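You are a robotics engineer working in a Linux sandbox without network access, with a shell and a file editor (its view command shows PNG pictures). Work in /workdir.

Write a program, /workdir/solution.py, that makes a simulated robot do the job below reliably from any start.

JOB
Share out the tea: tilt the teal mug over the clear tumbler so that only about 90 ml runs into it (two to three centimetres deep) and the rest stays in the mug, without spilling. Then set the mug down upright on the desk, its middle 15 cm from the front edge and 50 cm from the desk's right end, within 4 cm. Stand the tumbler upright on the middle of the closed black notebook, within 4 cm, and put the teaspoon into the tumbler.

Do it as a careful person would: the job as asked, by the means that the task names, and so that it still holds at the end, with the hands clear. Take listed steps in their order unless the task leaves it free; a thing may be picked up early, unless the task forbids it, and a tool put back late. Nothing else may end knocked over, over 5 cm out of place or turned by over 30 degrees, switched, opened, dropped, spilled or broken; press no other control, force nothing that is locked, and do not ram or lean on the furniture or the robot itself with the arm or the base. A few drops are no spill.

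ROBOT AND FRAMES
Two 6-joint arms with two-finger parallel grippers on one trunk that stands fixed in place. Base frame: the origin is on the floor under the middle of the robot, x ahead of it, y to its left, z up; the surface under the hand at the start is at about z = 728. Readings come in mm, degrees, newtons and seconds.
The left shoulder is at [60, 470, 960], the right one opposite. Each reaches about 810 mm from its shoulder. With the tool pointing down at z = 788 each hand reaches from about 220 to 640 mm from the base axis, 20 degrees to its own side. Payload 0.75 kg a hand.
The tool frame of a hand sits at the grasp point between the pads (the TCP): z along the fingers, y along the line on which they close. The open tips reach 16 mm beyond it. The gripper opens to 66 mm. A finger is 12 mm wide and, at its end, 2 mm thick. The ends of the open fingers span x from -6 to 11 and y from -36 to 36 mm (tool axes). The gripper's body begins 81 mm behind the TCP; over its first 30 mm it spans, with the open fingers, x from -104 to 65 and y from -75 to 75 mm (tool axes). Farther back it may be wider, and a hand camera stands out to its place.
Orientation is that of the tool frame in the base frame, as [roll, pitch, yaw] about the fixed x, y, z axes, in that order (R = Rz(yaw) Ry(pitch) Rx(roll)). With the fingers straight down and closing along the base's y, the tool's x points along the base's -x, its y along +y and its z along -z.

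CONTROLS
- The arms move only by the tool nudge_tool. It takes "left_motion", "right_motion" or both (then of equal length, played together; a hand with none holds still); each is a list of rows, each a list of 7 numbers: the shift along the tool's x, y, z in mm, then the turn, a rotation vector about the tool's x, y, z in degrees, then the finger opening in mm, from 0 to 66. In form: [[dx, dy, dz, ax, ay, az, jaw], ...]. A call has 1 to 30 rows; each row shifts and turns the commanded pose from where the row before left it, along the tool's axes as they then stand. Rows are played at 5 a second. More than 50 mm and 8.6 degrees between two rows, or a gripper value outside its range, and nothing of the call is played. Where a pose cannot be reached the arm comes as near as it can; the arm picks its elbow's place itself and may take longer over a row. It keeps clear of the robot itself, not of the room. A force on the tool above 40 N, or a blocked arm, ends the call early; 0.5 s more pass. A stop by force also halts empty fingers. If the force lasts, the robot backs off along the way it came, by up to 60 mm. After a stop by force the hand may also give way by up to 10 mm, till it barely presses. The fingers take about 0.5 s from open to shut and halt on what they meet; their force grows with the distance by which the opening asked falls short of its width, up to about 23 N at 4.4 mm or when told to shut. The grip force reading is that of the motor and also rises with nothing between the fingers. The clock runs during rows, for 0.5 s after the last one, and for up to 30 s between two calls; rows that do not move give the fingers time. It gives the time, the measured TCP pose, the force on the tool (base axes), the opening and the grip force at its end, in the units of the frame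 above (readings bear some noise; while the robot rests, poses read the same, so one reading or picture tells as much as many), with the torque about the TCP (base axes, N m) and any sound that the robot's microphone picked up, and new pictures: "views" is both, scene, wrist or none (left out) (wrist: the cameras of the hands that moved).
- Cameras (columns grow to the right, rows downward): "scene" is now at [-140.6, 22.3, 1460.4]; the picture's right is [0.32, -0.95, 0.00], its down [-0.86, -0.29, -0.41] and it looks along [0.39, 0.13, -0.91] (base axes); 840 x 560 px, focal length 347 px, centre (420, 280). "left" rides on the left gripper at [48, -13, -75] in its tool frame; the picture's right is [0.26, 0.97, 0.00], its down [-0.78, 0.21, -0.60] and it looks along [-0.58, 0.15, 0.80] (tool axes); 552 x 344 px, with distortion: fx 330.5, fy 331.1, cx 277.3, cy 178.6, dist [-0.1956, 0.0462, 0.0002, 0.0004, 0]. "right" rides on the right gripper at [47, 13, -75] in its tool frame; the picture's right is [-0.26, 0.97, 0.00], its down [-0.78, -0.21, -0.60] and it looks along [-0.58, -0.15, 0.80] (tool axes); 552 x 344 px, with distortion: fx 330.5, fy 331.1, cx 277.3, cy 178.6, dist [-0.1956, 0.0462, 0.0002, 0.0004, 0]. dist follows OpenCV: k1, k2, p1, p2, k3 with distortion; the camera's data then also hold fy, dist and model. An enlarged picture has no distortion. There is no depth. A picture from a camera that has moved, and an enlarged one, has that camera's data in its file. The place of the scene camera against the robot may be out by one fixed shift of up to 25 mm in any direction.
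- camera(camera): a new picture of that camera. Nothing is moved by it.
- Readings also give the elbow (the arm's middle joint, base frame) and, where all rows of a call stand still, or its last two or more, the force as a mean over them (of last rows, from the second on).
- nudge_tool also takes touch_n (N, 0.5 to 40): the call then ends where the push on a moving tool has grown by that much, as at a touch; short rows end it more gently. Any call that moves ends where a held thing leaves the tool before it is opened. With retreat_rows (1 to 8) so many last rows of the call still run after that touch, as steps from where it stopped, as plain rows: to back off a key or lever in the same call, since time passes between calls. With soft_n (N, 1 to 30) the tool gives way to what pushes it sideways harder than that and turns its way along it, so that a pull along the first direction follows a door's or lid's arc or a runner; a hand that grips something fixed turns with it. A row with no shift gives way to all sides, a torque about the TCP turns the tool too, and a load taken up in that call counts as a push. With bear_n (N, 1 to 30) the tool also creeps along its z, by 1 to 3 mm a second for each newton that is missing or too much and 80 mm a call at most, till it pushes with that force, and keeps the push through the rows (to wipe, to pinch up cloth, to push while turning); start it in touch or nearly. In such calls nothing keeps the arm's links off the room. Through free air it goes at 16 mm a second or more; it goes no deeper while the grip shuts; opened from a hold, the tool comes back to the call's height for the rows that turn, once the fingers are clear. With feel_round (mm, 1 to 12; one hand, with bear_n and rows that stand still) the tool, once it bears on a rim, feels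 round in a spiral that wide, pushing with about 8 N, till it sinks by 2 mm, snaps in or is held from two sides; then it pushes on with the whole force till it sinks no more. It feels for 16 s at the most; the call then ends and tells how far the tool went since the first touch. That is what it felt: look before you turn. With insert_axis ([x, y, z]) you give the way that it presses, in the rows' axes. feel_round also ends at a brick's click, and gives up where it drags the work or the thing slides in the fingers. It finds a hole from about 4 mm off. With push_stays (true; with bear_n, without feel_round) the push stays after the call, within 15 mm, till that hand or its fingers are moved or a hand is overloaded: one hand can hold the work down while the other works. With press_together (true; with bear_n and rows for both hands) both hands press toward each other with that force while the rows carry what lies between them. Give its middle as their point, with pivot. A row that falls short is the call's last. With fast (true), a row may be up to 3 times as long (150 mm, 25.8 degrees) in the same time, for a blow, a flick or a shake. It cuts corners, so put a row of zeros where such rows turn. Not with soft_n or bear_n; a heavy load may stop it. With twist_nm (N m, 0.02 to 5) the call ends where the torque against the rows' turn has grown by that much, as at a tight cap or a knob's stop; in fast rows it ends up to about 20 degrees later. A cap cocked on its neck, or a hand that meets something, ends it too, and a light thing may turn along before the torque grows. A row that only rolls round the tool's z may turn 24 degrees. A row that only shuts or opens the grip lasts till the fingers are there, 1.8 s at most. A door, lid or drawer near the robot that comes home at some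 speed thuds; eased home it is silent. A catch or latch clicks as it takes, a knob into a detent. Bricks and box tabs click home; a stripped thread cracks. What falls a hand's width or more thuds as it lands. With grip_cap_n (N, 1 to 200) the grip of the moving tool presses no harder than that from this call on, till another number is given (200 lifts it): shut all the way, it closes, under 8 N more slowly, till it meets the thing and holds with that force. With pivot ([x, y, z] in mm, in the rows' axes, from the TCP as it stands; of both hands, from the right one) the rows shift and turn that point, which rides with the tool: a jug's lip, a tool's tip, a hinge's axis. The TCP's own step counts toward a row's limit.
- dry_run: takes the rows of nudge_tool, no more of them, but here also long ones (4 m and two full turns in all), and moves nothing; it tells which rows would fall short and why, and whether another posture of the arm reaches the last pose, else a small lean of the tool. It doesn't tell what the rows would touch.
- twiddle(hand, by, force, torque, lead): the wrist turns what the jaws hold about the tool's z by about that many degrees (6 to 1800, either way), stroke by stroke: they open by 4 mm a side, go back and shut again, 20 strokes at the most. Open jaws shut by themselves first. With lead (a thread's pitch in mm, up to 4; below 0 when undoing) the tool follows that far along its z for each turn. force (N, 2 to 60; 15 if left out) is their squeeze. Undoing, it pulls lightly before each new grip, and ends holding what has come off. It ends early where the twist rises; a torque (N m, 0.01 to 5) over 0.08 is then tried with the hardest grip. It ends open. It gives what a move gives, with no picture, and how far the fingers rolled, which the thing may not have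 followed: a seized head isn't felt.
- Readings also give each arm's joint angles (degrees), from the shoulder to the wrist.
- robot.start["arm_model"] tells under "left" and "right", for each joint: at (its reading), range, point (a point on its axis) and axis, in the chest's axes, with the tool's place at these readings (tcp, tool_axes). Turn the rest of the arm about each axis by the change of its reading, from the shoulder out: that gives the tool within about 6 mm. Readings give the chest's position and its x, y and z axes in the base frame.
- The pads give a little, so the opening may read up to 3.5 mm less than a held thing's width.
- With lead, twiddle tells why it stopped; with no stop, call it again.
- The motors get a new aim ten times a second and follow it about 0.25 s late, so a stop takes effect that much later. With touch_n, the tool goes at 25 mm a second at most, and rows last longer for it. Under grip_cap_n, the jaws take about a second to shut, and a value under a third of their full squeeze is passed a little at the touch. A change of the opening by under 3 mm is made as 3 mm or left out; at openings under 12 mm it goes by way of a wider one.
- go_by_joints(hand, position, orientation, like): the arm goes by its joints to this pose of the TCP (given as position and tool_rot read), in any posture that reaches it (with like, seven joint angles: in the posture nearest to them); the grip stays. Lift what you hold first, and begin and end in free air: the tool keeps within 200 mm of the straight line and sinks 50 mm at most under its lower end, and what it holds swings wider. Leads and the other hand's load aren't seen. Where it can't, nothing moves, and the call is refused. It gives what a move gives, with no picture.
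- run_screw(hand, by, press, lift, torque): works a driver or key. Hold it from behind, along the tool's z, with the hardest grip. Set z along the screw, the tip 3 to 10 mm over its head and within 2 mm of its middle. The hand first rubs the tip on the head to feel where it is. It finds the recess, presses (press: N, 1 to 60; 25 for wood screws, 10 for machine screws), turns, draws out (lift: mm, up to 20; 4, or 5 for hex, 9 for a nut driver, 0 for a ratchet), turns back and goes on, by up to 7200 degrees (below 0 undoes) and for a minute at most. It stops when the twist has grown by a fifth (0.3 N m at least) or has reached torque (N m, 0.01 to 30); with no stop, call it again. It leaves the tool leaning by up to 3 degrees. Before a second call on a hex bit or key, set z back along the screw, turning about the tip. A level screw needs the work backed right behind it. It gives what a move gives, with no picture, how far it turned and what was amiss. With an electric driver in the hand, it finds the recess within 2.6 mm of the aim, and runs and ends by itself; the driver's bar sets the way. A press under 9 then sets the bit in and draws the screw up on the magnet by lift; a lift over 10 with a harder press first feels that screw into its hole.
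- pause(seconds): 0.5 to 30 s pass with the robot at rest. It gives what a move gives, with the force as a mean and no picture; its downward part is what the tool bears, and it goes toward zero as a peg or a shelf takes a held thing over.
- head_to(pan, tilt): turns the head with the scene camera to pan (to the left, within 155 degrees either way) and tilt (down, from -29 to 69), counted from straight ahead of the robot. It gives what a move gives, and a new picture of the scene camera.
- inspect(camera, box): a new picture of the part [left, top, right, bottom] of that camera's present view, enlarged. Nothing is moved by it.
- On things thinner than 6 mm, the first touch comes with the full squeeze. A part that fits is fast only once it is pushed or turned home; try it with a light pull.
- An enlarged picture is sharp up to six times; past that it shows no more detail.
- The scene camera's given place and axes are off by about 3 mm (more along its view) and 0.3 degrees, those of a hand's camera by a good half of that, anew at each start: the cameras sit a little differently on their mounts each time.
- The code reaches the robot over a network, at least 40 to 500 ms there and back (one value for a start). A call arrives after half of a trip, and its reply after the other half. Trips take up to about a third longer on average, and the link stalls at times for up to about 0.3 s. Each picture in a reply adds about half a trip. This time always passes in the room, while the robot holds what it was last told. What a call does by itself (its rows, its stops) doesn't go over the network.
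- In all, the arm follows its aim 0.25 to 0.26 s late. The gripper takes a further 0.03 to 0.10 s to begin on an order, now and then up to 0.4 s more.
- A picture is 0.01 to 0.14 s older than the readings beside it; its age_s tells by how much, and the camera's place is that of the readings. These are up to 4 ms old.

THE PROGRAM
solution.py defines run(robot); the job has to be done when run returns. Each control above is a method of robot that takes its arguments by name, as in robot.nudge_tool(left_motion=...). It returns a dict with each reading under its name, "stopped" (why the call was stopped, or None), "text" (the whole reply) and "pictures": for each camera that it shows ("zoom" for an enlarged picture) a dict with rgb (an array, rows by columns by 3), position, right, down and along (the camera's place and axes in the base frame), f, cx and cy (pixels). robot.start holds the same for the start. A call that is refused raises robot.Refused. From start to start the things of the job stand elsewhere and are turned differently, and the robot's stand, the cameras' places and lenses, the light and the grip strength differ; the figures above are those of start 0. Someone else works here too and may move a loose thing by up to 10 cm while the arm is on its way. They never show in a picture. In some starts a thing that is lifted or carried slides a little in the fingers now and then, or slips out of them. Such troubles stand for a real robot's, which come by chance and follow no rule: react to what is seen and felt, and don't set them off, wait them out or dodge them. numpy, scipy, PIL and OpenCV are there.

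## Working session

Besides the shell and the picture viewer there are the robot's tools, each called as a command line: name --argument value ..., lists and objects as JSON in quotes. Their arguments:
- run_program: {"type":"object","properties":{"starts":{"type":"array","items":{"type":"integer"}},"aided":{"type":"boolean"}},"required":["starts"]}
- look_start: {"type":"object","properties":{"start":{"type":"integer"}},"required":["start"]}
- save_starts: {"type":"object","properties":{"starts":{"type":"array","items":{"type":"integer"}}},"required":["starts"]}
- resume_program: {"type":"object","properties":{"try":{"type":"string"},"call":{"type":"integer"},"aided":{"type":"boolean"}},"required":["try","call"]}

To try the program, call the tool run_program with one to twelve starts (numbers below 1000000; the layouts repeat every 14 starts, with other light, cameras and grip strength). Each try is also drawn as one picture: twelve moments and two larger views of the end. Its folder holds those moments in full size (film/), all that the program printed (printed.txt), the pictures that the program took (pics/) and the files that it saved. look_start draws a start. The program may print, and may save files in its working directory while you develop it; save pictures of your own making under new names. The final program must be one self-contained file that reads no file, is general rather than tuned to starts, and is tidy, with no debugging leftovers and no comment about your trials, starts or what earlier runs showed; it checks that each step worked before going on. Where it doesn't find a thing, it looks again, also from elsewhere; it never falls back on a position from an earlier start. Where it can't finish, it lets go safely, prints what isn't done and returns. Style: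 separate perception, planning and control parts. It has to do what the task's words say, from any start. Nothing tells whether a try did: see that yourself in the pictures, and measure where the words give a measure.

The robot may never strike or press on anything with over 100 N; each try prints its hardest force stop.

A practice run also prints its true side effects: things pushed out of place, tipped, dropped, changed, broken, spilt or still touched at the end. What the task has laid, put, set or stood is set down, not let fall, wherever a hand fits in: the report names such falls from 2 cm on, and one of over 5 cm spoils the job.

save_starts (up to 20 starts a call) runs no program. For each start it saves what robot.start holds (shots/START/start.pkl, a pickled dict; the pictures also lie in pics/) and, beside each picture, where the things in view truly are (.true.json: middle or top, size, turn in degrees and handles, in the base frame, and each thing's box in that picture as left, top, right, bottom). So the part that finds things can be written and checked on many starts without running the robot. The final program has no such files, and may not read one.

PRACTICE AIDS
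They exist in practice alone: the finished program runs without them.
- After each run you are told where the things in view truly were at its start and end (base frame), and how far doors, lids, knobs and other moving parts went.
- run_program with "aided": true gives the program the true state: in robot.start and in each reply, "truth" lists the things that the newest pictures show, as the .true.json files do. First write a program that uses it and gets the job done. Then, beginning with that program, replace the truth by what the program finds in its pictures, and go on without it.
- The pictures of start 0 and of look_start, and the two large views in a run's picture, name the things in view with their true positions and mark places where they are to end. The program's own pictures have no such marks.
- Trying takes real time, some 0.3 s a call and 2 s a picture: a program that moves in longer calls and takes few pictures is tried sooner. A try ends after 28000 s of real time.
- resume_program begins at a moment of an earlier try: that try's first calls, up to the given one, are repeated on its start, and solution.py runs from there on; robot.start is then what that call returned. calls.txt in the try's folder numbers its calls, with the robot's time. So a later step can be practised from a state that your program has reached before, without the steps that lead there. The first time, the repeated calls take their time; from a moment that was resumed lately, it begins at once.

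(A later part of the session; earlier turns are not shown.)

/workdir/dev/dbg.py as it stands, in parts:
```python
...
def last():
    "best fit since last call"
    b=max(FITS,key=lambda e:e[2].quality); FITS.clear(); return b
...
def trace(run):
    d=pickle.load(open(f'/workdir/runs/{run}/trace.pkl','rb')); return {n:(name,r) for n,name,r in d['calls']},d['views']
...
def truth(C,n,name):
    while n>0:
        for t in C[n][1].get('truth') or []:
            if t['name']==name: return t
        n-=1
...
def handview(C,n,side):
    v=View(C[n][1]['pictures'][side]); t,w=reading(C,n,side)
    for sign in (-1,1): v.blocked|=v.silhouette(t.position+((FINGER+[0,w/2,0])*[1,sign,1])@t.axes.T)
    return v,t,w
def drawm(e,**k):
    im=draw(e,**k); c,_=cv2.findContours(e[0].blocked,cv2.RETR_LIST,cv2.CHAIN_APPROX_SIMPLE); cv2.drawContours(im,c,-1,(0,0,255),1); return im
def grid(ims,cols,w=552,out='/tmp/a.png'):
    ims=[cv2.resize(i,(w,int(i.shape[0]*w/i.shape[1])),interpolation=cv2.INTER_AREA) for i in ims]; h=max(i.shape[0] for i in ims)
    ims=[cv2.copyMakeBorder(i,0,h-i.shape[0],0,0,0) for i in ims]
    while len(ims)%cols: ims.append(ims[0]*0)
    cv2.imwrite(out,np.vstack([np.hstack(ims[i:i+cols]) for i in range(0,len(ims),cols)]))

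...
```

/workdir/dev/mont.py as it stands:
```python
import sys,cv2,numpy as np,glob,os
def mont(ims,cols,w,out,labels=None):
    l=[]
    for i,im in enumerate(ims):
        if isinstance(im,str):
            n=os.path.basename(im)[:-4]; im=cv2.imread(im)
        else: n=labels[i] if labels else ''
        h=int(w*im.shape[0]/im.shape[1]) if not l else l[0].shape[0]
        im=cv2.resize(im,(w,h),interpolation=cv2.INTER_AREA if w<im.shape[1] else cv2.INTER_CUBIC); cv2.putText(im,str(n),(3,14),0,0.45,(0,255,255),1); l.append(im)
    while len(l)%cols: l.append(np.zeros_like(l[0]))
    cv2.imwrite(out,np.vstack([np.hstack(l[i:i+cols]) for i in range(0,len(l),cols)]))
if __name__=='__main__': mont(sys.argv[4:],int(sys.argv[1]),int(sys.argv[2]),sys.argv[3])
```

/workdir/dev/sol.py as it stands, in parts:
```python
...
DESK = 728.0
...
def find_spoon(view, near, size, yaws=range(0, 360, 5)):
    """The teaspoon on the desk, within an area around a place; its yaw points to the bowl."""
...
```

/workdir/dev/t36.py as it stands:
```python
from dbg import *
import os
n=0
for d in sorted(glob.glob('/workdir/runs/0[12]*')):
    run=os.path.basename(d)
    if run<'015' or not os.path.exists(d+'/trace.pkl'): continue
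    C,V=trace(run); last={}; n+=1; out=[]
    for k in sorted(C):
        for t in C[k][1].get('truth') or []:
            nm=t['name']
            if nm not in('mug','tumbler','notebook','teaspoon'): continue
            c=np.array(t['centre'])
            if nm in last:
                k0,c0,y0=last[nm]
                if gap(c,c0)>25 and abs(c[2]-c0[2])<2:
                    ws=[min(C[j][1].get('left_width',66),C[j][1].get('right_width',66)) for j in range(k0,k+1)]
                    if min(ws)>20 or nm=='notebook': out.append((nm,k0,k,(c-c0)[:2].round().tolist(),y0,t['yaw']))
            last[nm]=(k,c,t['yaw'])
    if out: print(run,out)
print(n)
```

run_program --starts '[108,109,110,111,112,113,118,119,120,121]' --aided true

```text
start 108: the program ran to its end; ended at 228 s after 133 calls; force stops 0; side effects: none; picture: runs/027_start108/film.png
truly, at the start (base frame, mm): mug middle [359.0, -246.0, 775.0], turned 139.0 degrees; tumbler middle [323.0, -74.0, 774.0], turned -174.0 degrees; notebook middle [357.0, 96.0, 734.0], turned 108.0 degrees; teaspoon middle [411.0, 294.0, 735.0], turned -72.0 degrees; altgr key middle [530.0, 73.0, 736.0], slid to -0.0 (shut 0.0, open 2.0); menu key middle [531.0, 50.0, 736.0], slid to -0.0 (shut 0.0, open 2.0); right ctrl key middle [531.0, 27.0, 736.0], slid to -0.0 (shut 0.0, open 2.0); left key middle [532.0, 1.0, 736.0], slid to -0.0 (shut 0.0, open 2.0); space bar middle [529.0, 143.0, 736.0], slid to -0.0 (shut 0.0, open 2.0); slash key middle [549.0, 64.0, 738.0], slid to -0.0 (shut 0.0, open 2.0); point key middle [549.0, 82.0, 738.0], slid to -0.0 (shut 0.0, open 2.0); down key middle [532.0, -16.0, 736.0], slid to -0.0 (shut 0.0, open 2.0); right shift key middle [550.0, 36.0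, 738.0], slid to -0.0 (shut 0.0, open 2.0); comma key middle [549.0, 99.0, 738.0], slid to -0.0 (shut 0.0, open 2.0); m key middle [548.0, 117.0, 738.0], slid to -0.0 (shut 0.0, open 2.0); memory card middle [496.0, -168.0, 729.0], turned -78.0 degrees
truly, at the end (base frame, mm): mug middle [352.0, -284.0, 775.0], turned -153.0 degrees; tumbler middle [351.0, 87.0, 787.0], turned -180.0 degrees; desk front top [335.0, -100.0, 728.0], turned -90.0 degrees; notebook middle [357.0, 96.0, 734.0], turned 108.0 degrees; teaspoon middle [343.0, 77.0, 808.0], turned 52.0 degrees; microfibre cloth middle [379.0, 694.0, 731.0], its own corners [[214.0, 864.0, 731.0], [212.0, 540.0, 732.0], [535.0, 532.0, 731.0], [537.0, 855.0, 733.0]], 100% lying open; condenser microphone middle [550.0, -530.0, 738.0], turned 87.0 degrees; headphone volume knob middle [668.0, -490.0, 849.0], turned to 0.0 degrees (shut 0.0, open 270.0); wireless mouse middle [595.0, -338.0, 752.0], turned -104.0 degrees; main volume knob middle [673.0, -461.0, 842.0], turned to 45.0 degrees (shut 0.0, open 270.0); mouse pad middle [580.0, -346.0, 729.0], turned -98.0 degrees; right mouse button middle [619.0, -360.0, 762.0], slid to -0.0 (shut 0.0, open 1.0); headphone plug middle [678.0, -492.0, 822.0], turned -100.0 degrees; monitor mix knob middle [686.0, -392.0, 848.0], turned to 135.0 degrees (shut 0.0, open 270.0)
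truly, parts that move: altgr key slides from 0 (shut) to 2 (open) mm: -0 at the start, -0 to -0 on the way, -0 at the end; menu key slides from 0 (shut) to 2 (open) mm: -0 at the start, -0 to -0 on the way, -0 at the end; right ctrl key slides from 0 (shut) to 2 (open) mm: -0 at the start, -0 to -0 on the way, -0 at the end; left key slides from 0 (shut) to 2 (open) mm: -0 at the start, -0 to -0 on the way, -0 at the end; space bar slides from 0 (shut) to 2 (open) mm: -0 at the start, -0 to -0 on the way, -0 at the end; slash key slides from 0 (shut) to 2 (open) mm: -0 at the start, -0 to -0 on the way, -0 at the end; point key slides from 0 (shut) to 2 (open) mm: -0 at the start, -0 to -0 on the way, -0 at the end; down key slides from 0 (shut) to 2 (open) mm: -0 at the start, -0 to -0 on the way, -0 at the end
The tumbler holds 99 ml.
The job is done.

start 109: the program ran to its end; ended at 271 s after 143 calls; force stops 0; side effects: none; picture: runs/027_start109/film.png
truly, at the start (base frame, mm): mug middle [297.0, -190.0, 775.0], turned 62.0 degrees; tumbler middle [305.0, -33.0, 774.0], turned -82.0 degrees; desk front top [335.0, -100.0, 728.0], turned -90.0 degrees; notebook middle [385.0, 107.0, 734.0], turned -90.0 degrees; teaspoon middle [311.0, 321.0, 735.0], turned 77.0 degrees; altgr key middle [530.0, 73.0, 736.0], slid to -0.0 (shut 0.0, open 2.0); space bar middle [529.0, 143.0, 736.0], slid to -0.0 (shut 0.0, open 2.0); menu key middle [531.0, 50.0, 736.0], slid to -0.0 (shut 0.0, open 2.0); monitor screen middle [709.0, 80.0, 1051.0], turned to -0.0 degrees (shut 0.0, open 12.0); right ctrl key middle [531.0, 27.0, 736.0], slid to -0.0 (shut 0.0, open 2.0); comma key middle [549.0, 99.0, 738.0], slid to -0.0 (shut 0.0,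 open 2.0); m key middle [548.0, 117.0, 738.0], slid to -0.0 (shut 0.0, open 2.0); point key middle [549.0, 82.0, 738.0], slid to -0.0 (shut 0.0, open 2.0); n key middle [548.0, 135.0, 738.0], slid to -0.0 (shut 0.0, open 2.0); slash key middle [549.0, 64.0, 738.0], slid to -0.0 (shut 0.0, open 2.0); b key middle [547.0, 152.0, 738.0], slid to -0.0 (shut 0.0, open 2.0)
truly, at the end (base frame, mm): mug middle [355.0, -267.0, 775.0], turned 165.0 degrees; tumbler middle [377.0, 106.0, 787.0], turned -85.0 degrees; desk front top [335.0, -100.0, 728.0], turned -90.0 degrees; notebook middle [385.0, 107.0, 734.0], turned -90.0 degrees; teaspoon middle [368.0, 96.0, 808.0], turned 50.0 degrees; microfibre cloth middle [379.0, 694.0, 731.0], its own corners [[214.0, 864.0, 731.0], [212.0, 540.0, 732.0], [535.0, 532.0, 731.0], [537.0, 855.0, 733.0]], 100% lying open; condenser microphone middle [550.0, -530.0, 738.0], turned 87.0 degrees; headphone volume knob middle [668.0, -490.0, 849.0], turned to 0.0 degrees (shut 0.0, open 270.0); wireless mouse middle [595.0, -338.0, 752.0], turned -104.0 degrees; main volume knob middle [673.0, -461.0, 842.0], turned to 45.0 degrees (shut 0.0, open 270.0); mouse pad middle [580.0, -346.0, 729.0], turned -98.0 degrees; right mouse button middle [619.0, -360.0, 762.0], slid to -0.0 (shut 0.0, open 1.0); headphone plug middle [678.0, -492.0, 822.0], turned -100.0 degrees; monitor mix knob middle [686.0, -392.0, 848.0], turned to 135.0 degrees (shut 0.0, open 270.0)
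truly, parts that move: altgr key slides from 0 (shut) to 2 (open) mm: -0 at the start, -0 to -0 on the way, -0 at the end; space bar slides from 0 (shut) to 2 (open) mm: -0 at the start, -0 to -0 on the way, -0 at the end; menu key slides from 0 (shut) to 2 (open) mm: -0 at the start, -0 to -0 on the way, -0 at the end; monitor screen turns from 0 (shut) to 12 (open) degrees: -0 at the start, -0 to -0 on the way, -0 at the end; right ctrl key slides from 0 (shut) to 2 (open) mm: -0 at the start, -0 to -0 on the way, -0 at the end; comma key slides from 0 (shut) to 2 (open) mm: -0 at the start, -0 to -0 on the way, -0 at the end; m key slides from 0 (shut) to 2 (open) mm: -0 at the start, -0 to -0 on the way, -0 at the end; point key slides from 0 (shut) to 2 (open) mm: -0 at the start, -0 to -0 on the way, -0 at the end
The tumbler holds 80 ml.
The job is done.

start 110: the program ran to its end; ended at 282 s after 138 calls; force stops 0; side effects: none; picture: runs/027_start110/film.png
truly, at the start (base frame, mm): mug middle [294.0, -145.0, 775.0], turned 61.0 degrees; tumbler middle [379.0, 14.0, 774.0], turned 138.0 degrees; desk front top [335.0, -50.0, 728.0], turned -90.0 degrees; notebook middle [323.0, 187.0, 734.0], turned 74.0 degrees; teaspoon middle [269.0, 402.0, 735.0], turned 129.0 degrees; memory card middle [496.0, -118.0, 729.0], turned -78.0 degrees; enter key middle [534.0, -59.0, 736.0], slid to -0.0 (shut 0.0, open 2.0); keypad point key middle [534.0, -42.0, 736.0], slid to -0.0 (shut 0.0, open 2.0); keypad zero key middle [533.0, -15.0, 736.0], slid to -0.0 (shut 0.0, open 2.0); right key middle [533.0, 16.0, 736.0], slid to -0.0 (shut 0.0, open 2.0); keypad equals key middle [553.0, -59.0, 738.0], slid to -0.0 (shut 0.0,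 open 2.0); keypad three key middle [553.0, -41.0, 738.0], slid to -0.0 (shut 0.0, open 2.0); keypad two key middle [552.0, -24.0, 738.0], slid to -0.0 (shut 0.0, open 2.0); down key middle [532.0, 34.0, 736.0], slid to -0.0 (shut 0.0, open 2.0); keypad one key middle [552.0, -6.0, 738.0], slid to -0.0 (shut 0.0, open 2.0); left key middle [532.0, 51.0, 736.0], slid to -0.0 (shut 0.0, open 2.0)
truly, at the end (base frame, mm): mug middle [352.0, -224.0, 775.0], turned -172.0 degrees; tumbler middle [326.0, 186.0, 787.0], turned 137.0 degrees; desk front top [335.0, -50.0, 728.0], turned -90.0 degrees; notebook middle [323.0, 187.0, 734.0], turned 74.0 degrees; teaspoon middle [313.0, 185.0, 808.0], turned 9.0 degrees; microfibre cloth middle [379.0, 744.0, 731.0], its own corners [[213.0, 914.0, 731.0], [211.0, 590.0, 732.0], [534.0, 582.0, 731.0], [536.0, 905.0, 733.0]], 100% lying open; condenser microphone middle [550.0, -480.0, 738.0], turned 87.0 degrees; headphone volume knob middle [668.0, -440.0, 849.0], turned to 0.0 degrees (shut 0.0, open 270.0); main volume knob middle [673.0, -411.0, 842.0], turned to 45.0 degrees (shut 0.0, open 270.0); headphone plug middle [678.0, -442.0, 822.0], turned -100.0 degrees; ctrl key middle [527.0, 308.0, 736.0], slid to -0.0 (shut 0.0, open 2.0)
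truly, parts that move: enter key slides from 0 (shut) to 2 (open) mm: -0 at the start, -0 to -0 on the way, -0 at the end; keypad point key slides from 0 (shut) to 2 (open) mm: -0 at the start, -0 to -0 on the way, -0 at the end; keypad zero key slides from 0 (shut) to 2 (open) mm: -0 at the start, -0 to -0 on the way, -0 at the end; right key slides from 0 (shut) to 2 (open) mm: -0 at the start, -0 to -0 on the way, -0 at the end; keypad equals key slides from 0 (shut) to 2 (open) mm: -0 at the start, -0 to -0 on the way, -0 at the end; keypad three key slides from 0 (shut) to 2 (open) mm: -0 at the start, -0 to -0 on the way, -0 at the end; keypad two key slides from 0 (shut) to 2 (open) mm: -0 at the start, -0 to -0 on the way, -0 at the end; down key slides from 0 (shut) to 2 (open) mm: -0 at the start, -0 to -0 on the way, -0 at the end
The tumbler holds 88 ml.
The job is done.

start 111: the program ran to its end; ended at 307 s after 152 calls; force stops 0; side effects: none; picture: runs/027_start111/film.png
truly, at the start (base frame, mm): mug middle [348.0, -197.0, 775.0], turned -139.0 degrees; tumbler middle [315.0, -60.0, 774.0], turned -8.0 degrees; desk front top [335.0, -100.0, 728.0], turned -90.0 degrees; notebook middle [391.0, 122.0, 734.0], turned -92.0 degrees; teaspoon middle [343.0, 312.0, 735.0], turned -136.0 degrees; memory card middle [496.0, -168.0, 729.0], turned -78.0 degrees; enter key middle [534.0, -110.0, 736.0], slid to -0.0 (shut 0.0, open 2.0); keypad point key middle [534.0, -92.0, 736.0], slid to -0.0 (shut 0.0, open 2.0); keypad zero key middle [533.0, -66.0, 736.0], slid to -0.0 (shut 0.0, open 2.0); keypad equals key middle [553.0, -109.0, 738.0], slid to -0.0 (shut 0.0, open 2.0); keypad three key middle [552.0, -92.0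, 738.0], slid to -0.0 (shut 0.0, open 2.0); right key middle [533.0, -34.0, 736.0], slid to -0.0 (shut 0.0, open 2.0); keypad two key middle [552.0, -74.0, 738.0], slid to -0.0 (shut 0.0, open 2.0); keypad one key middle [552.0, -56.0, 738.0], slid to -0.0 (shut 0.0, open 2.0); down key middle [532.0, -16.0, 736.0], slid to -0.0 (shut 0.0, open 2.0); keypad plus key middle [571.0, -109.0, 739.0], slid to -0.0 (shut 0.0, open 2.0)
truly, at the end (base frame, mm): mug middle [366.0, -276.0, 775.0], turned -13.0 degrees; tumbler middle [389.0, 115.0, 787.0], turned -11.0 degrees; desk front top [335.0, -100.0, 728.0], turned -90.0 degrees; notebook middle [391.0, 122.0, 734.0], turned -92.0 degrees; teaspoon middle [379.0, 107.0, 808.0], turned 46.0 degrees; microfibre cloth middle [379.0, 694.0, 731.0], its own corners [[214.0, 864.0, 731.0], [212.0, 540.0, 732.0], [535.0, 532.0, 731.0], [537.0, 855.0, 733.0]], 100% lying open; condenser microphone middle [550.0, -530.0, 738.0], turned 87.0 degrees; headphone volume knob middle [668.0, -490.0, 849.0], turned to 0.0 degrees (shut 0.0, open 270.0); wireless mouse middle [595.0, -338.0, 752.0], turned -104.0 degrees; main volume knob middle [673.0, -461.0, 842.0], turned to 45.0 degrees (shut 0.0, open 270.0); mouse pad middle [580.0, -346.0, 729.0], turned -98.0 degrees; right mouse button middle [619.0, -360.0, 762.0], slid to -0.0 (shut 0.0, open 1.0); headphone plug middle [678.0, -492.0, 822.0], turned -100.0 degrees; monitor mix knob middle [686.0, -392.0, 848.0], turned to 135.0 degrees (shut 0.0, open 270.0)
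truly, parts that move: enter key slides from 0 (shut) to 2 (open) mm: -0 at the start, -0 to -0 on the way, -0 at the end; keypad point key slides from 0 (shut) to 2 (open) mm: -0 at the start, -0 to -0 on the way, -0 at the end; keypad zero key slides from 0 (shut) to 2 (open) mm: -0 at the start, -0 to -0 on the way, -0 at the end; keypad equals key slides from 0 (shut) to 2 (open) mm: -0 at the start, -0 to -0 on the way, -0 at the end; keypad three key slides from 0 (shut) to 2 (open) mm: -0 at the start, -0 to -0 on the way, -0 at the end; right key slides from 0 (shut) to 2 (open) mm: -0 at the start, -0 to -0 on the way, -0 at the end; keypad two key slides from 0 (shut) to 2 (open) mm: -0 at the start, -0 to -0 on the way, -0 at the end; keypad one key slides from 0 (shut) to 2 (open) mm: -0 at the start, -0 to -0 on the way, -0 at the end
The tumbler holds 87 ml.
While putting the teaspoon into the tumbler: the teaspoon is not where it was.
The job is done.

start 112: the program ran to its end; ended at 330 s after 186 calls; force stops 0; side effects: none; picture: runs/027_start112/film.png
truly, at the start (base frame, mm): mug middle [378.0, -285.0, 775.0], turned -93.0 degrees; tumbler middle [289.0, -140.0, 774.0], turned -37.0 degrees; desk front top [335.0, -100.0, 728.0], turned -90.0 degrees; notebook middle [371.0, 76.0, 734.0], turned 149.0 degrees; teaspoon middle [320.0, 323.0, 735.0], turned -180.0 degrees; altgr key middle [530.0, 73.0, 736.0], slid to -0.0 (shut 0.0, open 2.0); menu key middle [531.0, 50.0, 736.0], slid to -0.0 (shut 0.0, open 2.0); space bar middle [529.0, 143.0, 736.0], slid to -0.0 (shut 0.0, open 2.0); right ctrl key middle [531.0, 27.0, 736.0], slid to -0.0 (shut 0.0, open 2.0); comma key middle [549.0, 99.0, 738.0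], slid to -0.0 (shut 0.0, open 2.0); point key middle [549.0, 82.0, 738.0], slid to -0.0 (shut 0.0, open 2.0); m key middle [548.0, 117.0, 738.0], slid to -0.0 (shut 0.0, open 2.0); slash key middle [549.0, 64.0, 738.0], slid to -0.0 (shut 0.0, open 2.0); n key middle [548.0, 135.0, 738.0], slid to -0.0 (shut 0.0, open 2.0); left key middle [532.0, 1.0, 736.0], slid to -0.0 (shut 0.0, open 2.0); b key middle [547.0, 152.0, 738.0], slid to -0.0 (shut 0.0, open 2.0)
truly, at the end (base frame, mm): mug middle [360.0, -267.0, 775.0], turned 16.0 degrees; tumbler middle [364.0, 75.0, 787.0], turned 156.0 degrees; desk front top [335.0, -100.0, 728.0], turned -90.0 degrees; notebook middle [371.0, 76.0, 734.0], turned 149.0 degrees; teaspoon middle [357.0, 64.0, 808.0], turned 59.0 degrees; microfibre cloth middle [379.0, 694.0, 731.0], its own corners [[214.0, 864.0, 731.0], [212.0, 540.0, 732.0], [535.0, 532.0, 731.0], [537.0, 855.0, 733.0]], 100% lying open; condenser microphone middle [550.0, -530.0, 738.0], turned 87.0 degrees; headphone volume knob middle [668.0, -490.0, 849.0], turned to 0.0 degrees (shut 0.0, open 270.0); wireless mouse middle [595.0, -338.0, 752.0], turned -104.0 degrees; main volume knob middle [673.0, -461.0, 842.0], turned to 45.0 degrees (shut 0.0, open 270.0); mouse pad middle [580.0, -346.0, 729.0], turned -98.0 degrees; right mouse button middle [619.0, -360.0, 762.0], slid to -0.0 (shut 0.0, open 1.0); headphone plug middle [678.0, -492.0, 822.0], turned -100.0 degrees; monitor mix knob middle [686.0, -392.0, 848.0], turned to 135.0 degrees (shut 0.0, open 270.0)
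truly, parts that move: altgr key slides from 0 (shut) to 2 (open) mm: -0 at the start, -0 to -0 on the way, -0 at the end; menu key slides from 0 (shut) to 2 (open) mm: -0 at the start, -0 to -0 on the way, -0 at the end; space bar slides from 0 (shut) to 2 (open) mm: -0 at the start, -0 to -0 on the way, -0 at the end; right ctrl key slides from 0 (shut) to 2 (open) mm: -0 at the start, -0 to -0 on the way, -0 at the end; comma key slides from 0 (shut) to 2 (open) mm: -0 at the start, -0 to -0 on the way, -0 at the end; point key slides from 0 (shut) to 2 (open) mm: -0 at the start, -0 to -0 on the way, -0 at the end; m key slides from 0 (shut) to 2 (open) mm: -0 at the start, -0 to -0 on the way, -0 at the end; slash key slides from 0 (shut) to 2 (open) mm: -0 at the start, -0 to -0 on the way, -0 at the end
The tumbler holds 94 ml.
The job is done.

start 113: the program ran to its end; ended at 373 s after 186 calls; force stops 0; side effects: none; picture: runs/027_start113/film.png
truly, at the start (base frame, mm): mug middle [431.0, -298.0, 775.0], turned 80.0 degrees; tumbler middle [395.0, -136.0, 774.0], turned 73.0 degrees; desk front top [385.0, -150.0, 728.0], turned -90.0 degrees; notebook middle [344.0, 60.0, 734.0], turned -81.0 degrees; teaspoon middle [392.0, 299.0, 735.0], turned -111.0 degrees; space bar middle [579.0, 93.0, 736.0], slid to -0.0 (shut 0.0, open 2.0); memory card middle [546.0, -218.0, 729.0], turned -78.0 degrees; alt key middle [578.0, 162.0, 736.0], slid to -0.0 (shut 0.0, open 2.0); altgr key middle [580.0, 23.0, 736.0], slid to -0.0 (shut 0.0, open 2.0); opt key middle [577.0, 185.0, 736.0], slid to -0.0 (shut 0.0, open 2.0); b key middle [597.0, 102.0, 738.0], slid to -0.0 (shut 0.0, open 2.0); n key middle [598.0, 85.0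, 738.0], slid to -0.0 (shut 0.0, open 2.0); v key middle [597.0, 120.0, 738.0], slid to -0.0 (shut 0.0, open 2.0); menu key middle [581.0, 0.0, 736.0], slid to -0.0 (shut 0.0, open 2.0); m key middle [598.0, 67.0, 738.0], slid to -0.0 (shut 0.0, open 2.0); c key middle [597.0, 137.0, 738.0], slid to -0.0 (shut 0.0, open 2.0)
truly, at the end (base frame, mm): mug middle [395.0, -324.0, 775.0], turned -166.0 degrees; tumbler middle [352.0, 62.0, 787.0], turned -59.0 degrees; desk front top [385.0, -150.0, 728.0], turned -90.0 degrees; notebook middle [344.0, 60.0, 734.0], turned -81.0 degrees; teaspoon middle [339.0, 58.0, 808.0], turned 25.0 degrees; microfibre cloth middle [429.0, 644.0, 731.0], its own corners [[264.0, 814.0, 731.0], [261.0, 490.0, 732.0], [585.0, 482.0, 731.0], [587.0, 805.0, 733.0]], 100% lying open
truly, parts that move: space bar slides from 0 (shut) to 2 (open) mm: -0 at the start, -0 to -0 on the way, -0 at the end; alt key slides from 0 (shut) to 2 (open) mm: -0 at the start, -0 to -0 on the way, -0 at the end; altgr key slides from 0 (shut) to 2 (open) mm: -0 at the start, -0 to -0 on the way, -0 at the end; opt key slides from 0 (shut) to 2 (open) mm: -0 at the start, -0 to -0 on the way, -0 at the end; b key slides from 0 (shut) to 2 (open) mm: -0 at the start, -0 to -0 on the way, -0 at the end; n key slides from 0 (shut) to 2 (open) mm: -0 at the start, -0 to -0 on the way, -0 at the end; v key slides from 0 (shut) to 2 (open) mm: -0 at the start, -0 to -0 on the way, -0 at the end; menu key slides from 0 (shut) to 2 (open) mm: -0 at the start, -0 to -0 on the way, -0 at the end
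While sharing the tea: the right arm was stopped in row 13 (right hand): the held thing left the tool.
The tumbler holds 95 ml.
While putting the teaspoon into the tumbler: the left arm was stopped in row 9 (left hand): the held thing left the tool.
The job is done.

start 118: the program ran to its end; ended at 324 s after 164 calls; force stops 0; side effects: none; picture: runs/027_start118/film.png
truly, at the start (base frame, mm): mug middle [345.0, -184.0, 775.0], turned 23.0 degrees; tumbler middle [331.0, -39.0, 774.0], turned 104.0 degrees; desk front top [335.0, -150.0, 728.0], turned -90.0 degrees; notebook middle [392.0, 122.0, 734.0], turned 92.0 degrees; teaspoon middle [297.0, 301.0, 735.0], turned -107.0 degrees; space bar middle [529.0, 93.0, 736.0], slid to -0.0 (shut 0.0, open 2.0); altgr key middle [530.0, 23.0, 736.0], slid to -0.0 (shut 0.0, open 2.0); alt key middle [528.0, 163.0, 736.0], slid to -0.0 (shut 0.0, open 2.0); menu key middle [531.0, 0.0, 736.0], slid to -0.0 (shut 0.0, open 2.0); n key middle [548.0, 85.0, 738.0], slid to -0.0 (shut 0.0, open 2.0); b key middle [547.0, 102.0, 738.0], slid to -0.0 (shut 0.0, open 2.0); opt key middle [527.0, 185.0, 736.0], slid to -0.0 (shut 0.0, open 2.0); m key middle [548.0, 67.0, 738.0], slid to -0.0 (shut 0.0, open 2.0); v key middle [547.0, 120.0, 738.0], slid to -0.0 (shut 0.0, open 2.0); comma key middle [549.0, 49.0, 738.0], slid to -0.0 (shut 0.0, open 2.0); c key middle [547.0, 137.0, 738.0], slid to -0.0 (shut 0.0, open 2.0)
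truly, at the end (base frame, mm): mug middle [365.0, -325.0, 775.0], turned 13.0 degrees; tumbler middle [397.0, 121.0, 787.0], turned 125.0 degrees; desk front top [335.0, -150.0, 728.0], turned -90.0 degrees; notebook middle [392.0, 122.0, 734.0], turned 92.0 degrees; teaspoon middle [395.0, 109.0, 808.0], turned 76.0 degrees; microfibre cloth middle [379.0, 644.0, 731.0], its own corners [[214.0, 814.0, 731.0], [211.0, 490.0, 732.0], [535.0, 482.0, 731.0], [537.0, 805.0, 733.0]], 100% lying open; wireless mouse middle [595.0, -388.0, 752.0], turned -104.0 degrees; condenser microphone middle [550.0, -580.0, 738.0], turned 87.0 degrees; memory card middle [496.0, -218.0, 729.0], turned -78.0 degrees; mouse pad middle [580.0, -396.0, 729.0], turned -98.0 degrees; right mouse button middle [619.0, -410.0, 762.0], slid to -0.0 (shut 0.0, open 1.0); headphone volume knob middle [668.0, -540.0, 849.0], turned to 0.0 degrees (shut 0.0, open 270.0); main volume knob middle [673.0, -511.0, 842.0], turned to 45.0 degrees (shut 0.0, open 270.0); monitor mix knob middle [686.0, -442.0, 848.0], turned to 135.0 degrees (shut 0.0, open 270.0); left mouse button middle [627.0, -380.0, 762.0], slid to -0.0 (shut 0.0, open 1.0); input two gain knob middle [689.0, -423.0, 849.0], turned to 0.0 degrees (shut 0.0, open 270.0)
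truly, parts that move: space bar slides from 0 (shut) to 2 (open) mm: -0 at the start, -0 to -0 on the way, -0 at the end; altgr key slides from 0 (shut) to 2 (open) mm: -0 at the start, -0 to -0 on the way, -0 at the end; alt key slides from 0 (shut) to 2 (open) mm: -0 at the start, -0 to -0 on the way, -0 at the end; menu key slides from 0 (shut) to 2 (open) mm: -0 at the start, -0 to -0 on the way, -0 at the end; n key slides from 0 (shut) to 2 (open) mm: -0 at the start, -0 to -0 on the way, -0 at the end; b key slides from 0 (shut) to 2 (open) mm: -0 at the start, -0 to -0 on the way, -0 at the end; opt key slides from 0 (shut) to 2 (open) mm: -0 at the start, -0 to -0 on the way, -0 at the end; m key slides from 0 (shut) to 2 (open) mm: -0 at the start, -0 to -0 on the way, -0 at the end
The tumbler holds 88 ml.
While putting the teaspoon into the tumbler: the left arm was stopped in row 7 (left hand): the held thing left the tool.
The job is done.

start 119: the program ran to its end; ended at 299 s after 160 calls; force stops 0; side effects: none; picture: runs/027_start119/film.png
truly, at the start (base frame, mm): mug middle [301.0, -261.0, 775.0], turned 163.0 degrees; tumbler middle [352.0, -41.0, 774.0], turned -109.0 degrees; desk front top [285.0, -100.0, 728.0], turned -90.0 degrees; notebook middle [269.0, 124.0, 734.0], turned -86.0 degrees; teaspoon middle [351.0, 269.0, 735.0], turned -7.0 degrees; altgr key middle [480.0, 74.0, 736.0], slid to -0.0 (shut 0.0, open 2.0); menu key middle [481.0, 50.0, 736.0], slid to -0.0 (shut 0.0, open 2.0); monitor screen middle [659.0, 80.0, 1051.0], turned to -0.0 degrees (shut 0.0, open 12.0); right ctrl key middle [481.0, 27.0, 736.0], slid to -0.0 (shut 0.0, open 2.0); space bar middle [479.0, 143.0, 736.0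], slid to -0.0 (shut 0.0, open 2.0); left key middle [482.0, 1.0, 736.0], slid to -0.0 (shut 0.0, open 2.0); point key middle [499.0, 82.0, 738.0], slid to -0.0 (shut 0.0, open 2.0); slash key middle [499.0, 64.0, 738.0], slid to -0.0 (shut 0.0, open 2.0); comma key middle [499.0, 100.0, 738.0], slid to -0.0 (shut 0.0, open 2.0); m key middle [498.0, 117.0, 738.0], slid to -0.0 (shut 0.0, open 2.0); right shift key middle [500.0, 36.0, 738.0], slid to -0.0 (shut 0.0, open 2.0)
truly, at the end (base frame, mm): mug middle [298.0, -273.0, 775.0], turned -159.0 degrees; tumbler middle [273.0, 118.0, 787.0], turned -105.0 degrees; desk front top [285.0, -100.0, 728.0], turned -90.0 degrees; notebook middle [269.0, 124.0, 734.0], turned -86.0 degrees; teaspoon middle [264.0, 109.0, 808.0], turned 39.0 degrees; right speaker power switch middle [620.0, -483.0, 1109.0], turned to -11.0 degrees (shut -11.0, open 11.0); left speaker power switch middle [636.0, 460.0, 1104.0], turned to -11.0 degrees (shut -11.0, open 11.0); microfibre cloth middle [329.0, 694.0, 731.0], its own corners [[163.0, 864.0, 731.0], [161.0, 540.0, 732.0], [484.0, 532.0, 731.0], [486.0, 855.0, 733.0]], 100% lying open; condenser microphone middle [500.0, -530.0, 738.0], turned 87.0 degrees; headphone volume knob middle [618.0, -490.0, 849.0], turned to 0.0 degrees (shut 0.0, open 270.0); main volume knob middle [623.0, -461.0, 842.0], turned to 45.0 degrees (shut 0.0, open 270.0); headphone plug middle [628.0, -492.0, 822.0], turned -100.0 degrees; monitor mix knob middle [636.0, -392.0, 848.0], turned to 135.0 degrees (shut 0.0, open 270.0); wireless mouse middle [545.0, -338.0, 752.0], turned -104.0 degrees; input two gain knob middle [639.0, -373.0, 849.0], turned to 0.0 degrees (shut 0.0, open 270.0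); right mouse button middle [570.0, -360.0, 762.0], slid to -0.0 (shut 0.0, open 1.0)
truly, parts that move: altgr key slides from 0 (shut) to 2 (open) mm: -0 at the start, -0 to -0 on the way, -0 at the end; menu key slides from 0 (shut) to 2 (open) mm: -0 at the start, -0 to -0 on the way, -0 at the end; monitor screen turns from 0 (shut) to 12 (open) degrees: -0 at the start, -0 to -0 on the way, -0 at the end; right ctrl key slides from 0 (shut) to 2 (open) mm: -0 at the start, -0 to -0 on the way, -0 at the end; space bar slides from 0 (shut) to 2 (open) mm: -0 at the start, -0 to -0 on the way, -0 at the end; left key slides from 0 (shut) to 2 (open) mm: -0 at the start, -0 to -0 on the way, -0 at the end; point key slides from 0 (shut) to 2 (open) mm: -0 at the start, -0 to -0 on the way, -0 at the end; slash key slides from 0 (shut) to 2 (open) mm: -0 at the start, -0 to -0 on the way, -0 at the end
The tumbler holds 88 ml.
While putting the teaspoon into the tumbler: the teaspoon is not where it was.
While putting the teaspoon into the tumbler: the teaspoon is not where it was.
The job is done.

start 120: the program ran to its end; ended at 321 s after 180 calls; force stops 0; side effects: none; picture: runs/027_start120/film.png
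truly, at the start (base frame, mm): mug middle [450.0, -170.0, 775.0], turned -28.0 degrees; tumbler middle [310.0, -145.0, 774.0], turned 45.0 degrees; desk front top [385.0, -150.0, 728.0], turned -90.0 degrees; notebook middle [423.0, 63.0, 734.0], turned 102.0 degrees; teaspoon middle [438.0, 366.0, 735.0], turned 68.0 degrees; altgr key middle [580.0, 23.0, 736.0], slid to -0.0 (shut 0.0, open 2.0); menu key middle [581.0, 0.0, 736.0], slid to -0.0 (shut 0.0, open 2.0); space bar middle [579.0, 93.0, 736.0], slid to -0.0 (shut 0.0, open 2.0); right ctrl key middle [581.0, -23.0, 736.0], slid to -0.0 (shut 0.0, open 2.0); comma key middle [599.0, 49.0, 738.0], slid to -0.0 (shut 0.0, open 2.0); point key middle [599.0, 32.0, 738.0], slid to -0.0 (shut 0.0, open 2.0); m key middle [598.0, 67.0, 738.0], slid to -0.0 (shut 0.0, open 2.0); left key middle [582.0, -49.0, 736.0], slid to -0.0 (shut 0.0, open 2.0); slash key middle [599.0, 14.0, 738.0], slid to -0.0 (shut 0.0, open 2.0); n key middle [598.0, 85.0, 738.0], slid to -0.0 (shut 0.0, open 2.0); b key middle [597.0, 102.0, 738.0], slid to -0.0 (shut 0.0, open 2.0)
truly, at the end (base frame, mm): mug middle [390.0, -316.0, 775.0], turned 164.0 degrees; tumbler middle [424.0, 63.0, 787.0], turned -50.0 degrees; desk front top [385.0, -150.0, 728.0], turned -90.0 degrees; notebook middle [423.0, 63.0, 734.0], turned 102.0 degrees; teaspoon middle [418.0, 51.0, 808.0], turned 52.0 degrees; microfibre cloth middle [429.0, 644.0, 731.0], its own corners [[264.0, 814.0, 731.0], [261.0, 490.0, 732.0], [585.0, 482.0, 731.0], [587.0, 805.0, 733.0]], 100% lying open
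truly, parts that move: altgr key slides from 0 (shut) to 2 (open) mm: -0 at the start, -0 to -0 on the way, -0 at the end; menu key slides from 0 (shut) to 2 (open) mm: -0 at the start, -0 to -0 on the way, -0 at the end; space bar slides from 0 (shut) to 2 (open) mm: -0 at the start, -0 to -0 on the way, -0 at the end; right ctrl key slides from 0 (shut) to 2 (open) mm: -0 at the start, -0 to -0 on the way, -0 at the end; comma key slides from 0 (shut) to 2 (open) mm: -0 at the start, -0 to -0 on the way, -0 at the end; point key slides from 0 (shut) to 2 (open) mm: -0 at the start, -0 to -0 on the way, -0 at the end; m key slides from 0 (shut) to 2 (open) mm: -0 at the start, -0 to -0 on the way, -0 at the end; left key slides from 0 (shut) to 2 (open) mm: -0 at the start, -0 to -0 on the way, -0 at the end
The tumbler holds 80 ml.
The job is done.

start 121: the program ran to its end; ended at 307 s after 184 calls; force stops 0; side effects: none; picture: runs/027_start121/film.png
truly, at the start (base frame, mm): mug middle [297.0, -211.0, 775.0], turned 41.0 degrees; tumbler middle [433.0, -158.0, 774.0], turned 177.0 degrees; desk front top [378.0, -95.0, 728.0], turned -135.0 degrees; notebook middle [483.0, 35.0, 734.0], turned 38.0 degrees; teaspoon middle [639.0, 270.0, 735.0], turned 128.0 degrees; memory card middle [444.0, -257.0, 729.0], turned -123.0 degrees; enter key middle [513.0, -243.0, 736.0], slid to -0.0 (shut 0.0, open 2.0)
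truly, at the end (base frame, mm): mug middle [273.0, -231.0, 775.0], turned 35.0 degrees; tumbler middle [500.0, 36.0, 787.0], turned -159.0 degrees; desk front top [378.0, -95.0, 728.0], turned -135.0 degrees; notebook middle [483.0, 35.0, 734.0], turned 38.0 degrees; teaspoon middle [505.0, 23.0, 808.0], turned 101.0 degrees; right speaker power switch middle [344.0, -603.0, 1109.0], turned to -11.0 degrees (shut -11.0, open 11.0); monitor mix knob middle [420.0, -550.0, 848.0], turned to 135.0 degrees (shut 0.0, open 270.0); input two gain knob middle [436.0, -539.0, 849.0], turned to 0.0 degrees (shut 0.0, open 270.0); main volume knob middle [362.0, -590.0, 842.0], turned to 45.0 degrees (shut 0.0, open 270.0); headphone volume knob middle [338.0, -607.0, 849.0], turned to 0.0 degrees (shut 0.0, open 270.0); input one gain knob middle [471.0, -514.0, 849.0], turned to 0.0 degrees (shut 0.0, open 270.0); headphone plug middle [344.0, -615.0, 822.0], turned -145.0 degrees; monitor power button middle [535.0, -415.0, 868.0], slid to -0.0 (shut 0.0, open 2.0); right mouse button middle [396.0, -481.0, 762.0], slid to -0.0 (shut 0.0, open 1.0); scroll wheel middle [409.0, -473.0, 760.0], turned to 0.0 degrees (shut 0.0, open 360.0); left mouse button middle [422.0, -465.0, 762.0], slid to -0.0 (shut 0.0, open 1.0)
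truly, parts that move: enter key slides from 0 (shut) to 2 (open) mm: -0 at the start, -0 to -0 on the way, -0 at the end; monitor mix knob turns from 0 (shut) to 270 (open) degrees: 135 at the start, 135 to 135 on the way, 135 at the end; input two gain knob turns from 0 (shut) to 270 (open) degrees: 0 at the start, 0 to 0 on the way, 0 at the end; main volume knob turns from 0 (shut) to 270 (open) degrees: 45 at the start, 45 to 45 on the way, 45 at the end; headphone volume knob turns from 0 (shut) to 270 (open) degrees: 0 at the start, 0 to 0 on the way, 0 at the end; right mouse button slides from 0 (shut) to 1 (open) mm: -0 at the start, -0 to -0 on the way, -0 at the end; left mouse button slides from 0 (shut) to 1 (open) mm: -0 at the start, -0 to -0 on the way, -0 at the end; right speaker power switch turns from -11 (shut) to 11 (open) degrees: -11 at the start, -11 to -11 on the way, -11 at the end
The tumbler holds 86 ml.
The job is done.
```

```bash
cd /workdir/dev; cat > margins.py <<'E'
import glob,re,sys,collections
Q=collections.defaultdict(list)
for f in sorted(glob.glob(f'/workdir/runs/{sys.argv[1]}*/log.txt')):
    st=f.split('start')[1].split('/')[0]
    for l in open(f):
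        m=re.match(r'  \[(\d+)\] (\w+): (.*) q=([\d.]+)(?: m=([-\d.]+))?',l)
        if m: Q[m[2]].append((m[3] in('None','False'),float(m[4]),m[5],st,m[1]))
for k,v in Q.items():
    ok=sorted((q,st,c) for n,q,mm,st,c in v if not n); bad=sorted(((q,mm,st,c) for n,q,mm,st,c in v if n),key=lambda x:-x[0])
    print(k,len(v),'low:',' '.join(f'{q}@{s}/{c}' for q,s,c in ok[:4]))
    ms=sorted((float(mm),st,c) for n,q,mm,st,c in v if not n and mm)
    if ms: print('     m:',' '.join(f'{q}@{s}/{c}' for q,s,c in ms[:4]))
    if bad: print('     none:',len(bad),' '.join(f'{q},{mm}@{s}/{c}' for q,mm,s,c in bad[:8]))
E
python margins.py 027; python t36.py | tail -4; cd ../runs; for s in 111 119; do grep -A70 "^put_spoon" 027_start$s/log.txt | grep -v "n=2 at\|^recover\|find_mug\|find_notebook\|find_tumbler_on" | sed 's/mug\[.*tea\[/tea[/' | cut -c1-130 | head -32; done
```

```text
camera_shift 40 low: 0.71@113/3 0.71@113/3 0.71@113/8 0.76@120/3
find_mug 70 low: 0.84@108/102 0.84@108/130 0.84@108/61 0.84@113/5
find_edge 21 low: 0.0@108/12 0.0@108/7 0.0@109/12 0.0@109/7
     none: 1 0.0,None@110/12
find_rim 83 low: 0.67@110/15 0.67@113/12 0.69@121/78 0.7@118/73
find_tumbler 52 low: 0.5@108/38 0.56@110/43 0.57@119/40 0.58@120/42
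tea_in_mug 11 low: 1.0@108/19 1.0@109/19 1.0@110/22 1.0@111/19
find_gripped_mug 60 low: 0.7@109/47 0.72@109/44 0.74@109/33 0.77@112/30
find_held_mug 42 low: 0.68@118/33 0.69@110/38 0.73@113/70 0.74@110/53
tea_in_tumbler 10 low: 0.83@108/43 1.0@109/48 1.0@110/48 1.0@111/47
find_notebook 51 low: 0.41@120/149 0.42@120/82 0.44@113/100 0.5@120/178
     m: 0.52@119/158 0.54@119/108 0.54@119/120 0.54@119/131
     none: 1 0.51,0.35@119/80
find_tumbler_on 37 low: 0.58@110/127 0.61@109/142 0.61@110/137 0.62@110/109
find_spoon 43 low: 0.5@111/128 0.52@111/115 0.56@119/125 0.56@119/137
     m: 0.37@119/115 0.42@121/154 0.46@119/125 0.48@111/115
     none: 3 0.54,0.29@119/115 0.3,0.18@119/125 0.17,0.17@111/115
find_held_spoon 10 low: 0.0@108/123 0.0@109/131 0.0@110/128 0.0@111/141
spoon_shows_in 10 low: 0.0@108/133 0.0@109/143 0.0@110/138 0.0@111/152
027_start112 [('teaspoon', 156, 157, [-4.0, -90.0], -180.0, -167.0)]
027_start113 [('teaspoon', 132, 133, [18.0, -75.0], -111.0, -109.0)]
027_start119 [('teaspoon', 113, 114, [27.0, 88.0], -7.0, -11.0)]
46
put_spoon [110] tea[343.0, 312.0, 735.0]/-136.0/0
  [111] find_spoon: [347.3 312.7 728. ] yaw 225 q=0.96 m=0.92 pic=111
take_spoon [112] tea[343.0, 312.0, 735.0]/-136.0/0
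  choose teaspoon 12 left face -135 lean -10
  [113] l n=22 at [376.7 449.8 944.1] err [-0.1 -5.3 -2.1] w=66.0 t=215
  [114] l n=22 at [400.5 362.4 811.1] err [ 0.2 -2.7  0.7] w=66.0 t=220
  [115] find_spoon: None q=0.17 m=0.17 pic=115
  [115] find_spoon: [438.  327.1 728. ] yaw 225 q=0.52 m=0.48 pic=115
MISHAP in take_spoon the teaspoon is not where it was
MISHAP in put_spoon the teaspoon is not where it was
  [116] l n=12 at [399.7 364.9 917.8] err [-0.8  2.5 -0.2] w=66.0 t=225
  [117] l n=22 at [361.  456.2 993.4] err [-1.6  1.9  0.1] w=66.0 t=230
  [118] l n=22 at [ 291.3  520.6 1049.4] err [-1.3  1.2  0.3] w=66.0 t=235
put_spoon [122] tea[442.0, 332.0, 735.0]/-139.0/13
take_spoon [123] tea[442.0, 332.0, 735.0]/-139.0/13
  choose teaspoon 12 left face -135 lean -10
  [124] l n=22 at [419.3 464.  959.1] err [ 1.  -4.7 -2.9] w=66.0 t=246
  [125] l n=22 at [491.7 377.1 811. ] err [ 0.6 -2.4  0.6] w=66.0 t=251
  [126] find_spoon: [435.8 325.3 728. ] yaw 224 q=0.68 m=0.82 pic=126
  [127] l n=9 at [462.2 350.7 777.2] err [-0.6 -1.   1.4] w=50.0 t=254
  [128] find_spoon: [434.9 325.6 728. ] yaw 224 q=0.50 m=0.75 pic=128
  [129] l n=4 at [462.4 350.9 757.8] err [ 0.3 -1.   1. ] w=32.0 t=256
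  [136] l n=3 at [460.3 350.9 746.7] err [-0.4  0.6  0.8] w=6.4 t=265
  [137] l n=13 at [459.5 354.5 855.4] err [-0.8  3.6 -1.3] w=6.4 t=268
  grip [-37.8   0.   17.8] [ 10.    0.  -56.4] drift [-3.1 -1.5  0. ]
  [138] l n=29 at [379.9 223.6 915.3] err [1.5 0.3 3. ] w=6.4 t=275
  [139] l n=29 at [377.6 104.6 956.5] err [-0.7  0.8 -4.4] w=6.4 t=281
  grip [-37.8   0.   17.8] [ 10.    0.  -56.4] drift [-3.1 -1.5  0. ]
  [141] find_held_spoon: [ 0. -4.  0.] q=0.00 pic=141
  [142] l n=3 at [379.5 108.1 960.9] err [1.2 0.3 0. ] w=6.4 t=286
  [143] l n=20 at [380.8 112.7 866.7] err [-1.6  0.9  2.7] w=6.4 t=291
  [145] l n=3 at [383.6 111.5 865.3] err [0.5 0.2 0.1] w=32.4 t=293
put_spoon [109] tea[351.0, 269.0, 735.0]/-7.0/0
  [110] find_spoon: [350.8 269.  728. ] yaw 354 q=0.99 m=0.88 pic=110
take_spoon [111] tea[351.0, 269.0, 735.0]/-7.0/0
  choose teaspoon 12 left face -6 lean -10
  [112] l n=19 at [276.7 268.9 809.5] err [ 0.  -8.2 -0.9] w=66.0 t=202
  [113] find_spoon: [353.2 263.6 728. ] yaw 348 q=0.93 m=0.87 pic=113
  [114] l n=9 at [315.  270.7 776.8] err [-1.3 -1.   1. ] w=50.0 t=204
  [115] find_spoon: None q=0.54 m=0.29 pic=115
  [115] find_spoon: [492.4 354.2 728. ] yaw 199 q=0.94 m=0.37 pic=115
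MISHAP in take_spoon the teaspoon is not where it was
MISHAP in put_spoon the teaspoon is not where it was
  [116] l n=16 at [314.8 274.  921. ] err [-0.2  3.3  3. ] w=50.0 t=210
  [117] l n=15 at [ 289.6  521.4 1045. ] err [-3.   2.  -4.1] w=50.0 t=214
put_spoon [121] tea[378.0, 357.0, 735.0]/-11.0/18
take_spoon [122] tea[378.0, 357.0, 735.0]/-11.0/18
  choose teaspoon 4 left face -161 lean 30
  [123] l n=26 at [ 430.1  497.7 1063.6] err [ 3.3 -2.9 -1.6] w=66.0 t=224
  [124] l n=26 at [507.3 351.4 816.6] err [ 2.1 -7.3  1.6] w=66.0 t=229
  [125] find_spoon: None q=0.30 m=0.18 pic=125
  [125] find_spoon: [377.9 363.8 728. ] yaw 343 q=0.56 m=0.46 pic=125
MISHAP in take_spoon the teaspoon is not where it was
MISHAP in put_spoon the teaspoon is not where it was
  [126] l n=12 at [504.9 351.9 917. ] err [-2.4  0.5 -1. ] w=66.0 t=234
  [127] l n=26 at [ 387.7  488.7 1108.8] err [-4.8  6.   0.8] w=66.0 t=240
  [128] l n=26 at [ 293.2  520.  1045.5] err [ 0.6  0.6 -3.6] w=66.0 t=246
put_spoon [132] tea[378.0, 357.0, 735.0]/-11.0/18
take_spoon [133] tea[378.0, 357.0, 735.0]/-11.0/18
  choose teaspoon 12 left face -17 lean -10
  [134] l n=15 at [308.2 377.3 811.6] err [ 1.7 -8.   1.2] w=66.0 t=255
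  [135] find_spoon: [377.1 353.1 728. ] yaw 340 q=0.64 m=0.80 pic=135
  [136] l n=9 at [342.3 365.9 776.9] err [0.8 0.1 1.1] w=50.0 t=258
  [137] find_spoon: [377.2 353.  728. ] yaw 340 q=0.56 m=0.79 pic=137
```

```bash
cd /workdir/dev; cat > t37.py <<'E'
from dbg import *
ims=[]
for run,n,c,size,yaws in (('027_start119',115,(353,263),(240,240),range(0,360,5)),('027_start119',125,(492,354),(240,240),range(0,360,5)),('027_start119',137,(377,353),(60,60),range(328,353,3)),('027_start111',115,(347,312),(240,240),range(0,360,5)),('027_start111',128,(435,325),(60,60),range(212,237,3)),('027_start121',154,(641,274),(60,60),range(113,138,3))):
    C,V=trace(run); v,t,w=handview(C,n,'left'); s=find_spoon(v,np.array([*c,DESK]),size,yaws); print(s,MATCH[-1][0],truth(C,n+1,'teaspoon')); ims.append(drawm(last()))
grid(ims,3,552)
E
python t37.py
```

```text
Flat(centre=array([492. , 354.1, 728. ]), yaw=np.float64(199.43474137337682)) 0.3766402006149292 {'name': 'teaspoon', 'centre': [378.0, 357.0, 735.0], 'size': [140.0, 29.0, 14.0], 'yaw': -11.0, 'tilt': 18, 'foot_top_z': [724.0, 747.0], 'handles': [[359.0, 361.0, 735.0]]}
Flat(centre=array([377.9, 363.8, 728. ]), yaw=np.float64(343.210185722056)) 0.4644552171230316 {'name': 'teaspoon', 'centre': [378.0, 357.0, 735.0], 'size': [140.0, 29.0, 14.0], 'yaw': -11.0, 'tilt': 18, 'foot_top_z': [724.0, 747.0], 'handles': [[359.0, 361.0, 735.0]]}
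Flat(centre=array([377. , 353.1, 728. ]), yaw=np.float64(340.19154907566434)) 0.7852523326873779 {'name': 'teaspoon', 'centre': [378.0, 357.0, 735.0], 'size': [140.0, 29.0, 14.0], 'yaw': -11.0, 'tilt': 18, 'foot_top_z': [724.0, 747.0], 'handles': [[359.0, 361.0, 735.0]]}
Flat(centre=array([438. , 327.1, 728. ]), yaw=np.float64(224.68028416690527)) 0.483357697725296 {'name': 'teaspoon', 'centre': [442.0, 332.0, 735.0], 'size': [140.0, 29.0, 14.0], 'yaw': -139.0, 'tilt': 13, 'foot_top_z': [725.0, 746.0], 'handles': [[456.0, 345.0, 735.0]]}
Flat(centre=array([435. , 325.6, 728. ]), yaw=np.float64(224.0850665024589)) 0.7468056082725525 {'name': 'teaspoon', 'centre': [442.0, 332.0, 735.0], 'size': [140.0, 29.0, 14.0], 'yaw': -139.0, 'tilt': 13, 'foot_top_z': [725.0, 746.0], 'handles': [[456.0, 345.0, 735.0]]}
Flat(centre=array([640. , 272.3, 728. ]), yaw=np.float64(124.79724929258302)) 0.43884575366973877 {'name': 'teaspoon', 'centre': [639.0, 270.0, 735.0], 'size': [140.0, 29.0, 14.0], 'yaw': 128.0, 'tilt': 0, 'foot_top_z': [728.0, 742.0], 'handles': [[651.0, 255.0, 735.0]]}
```

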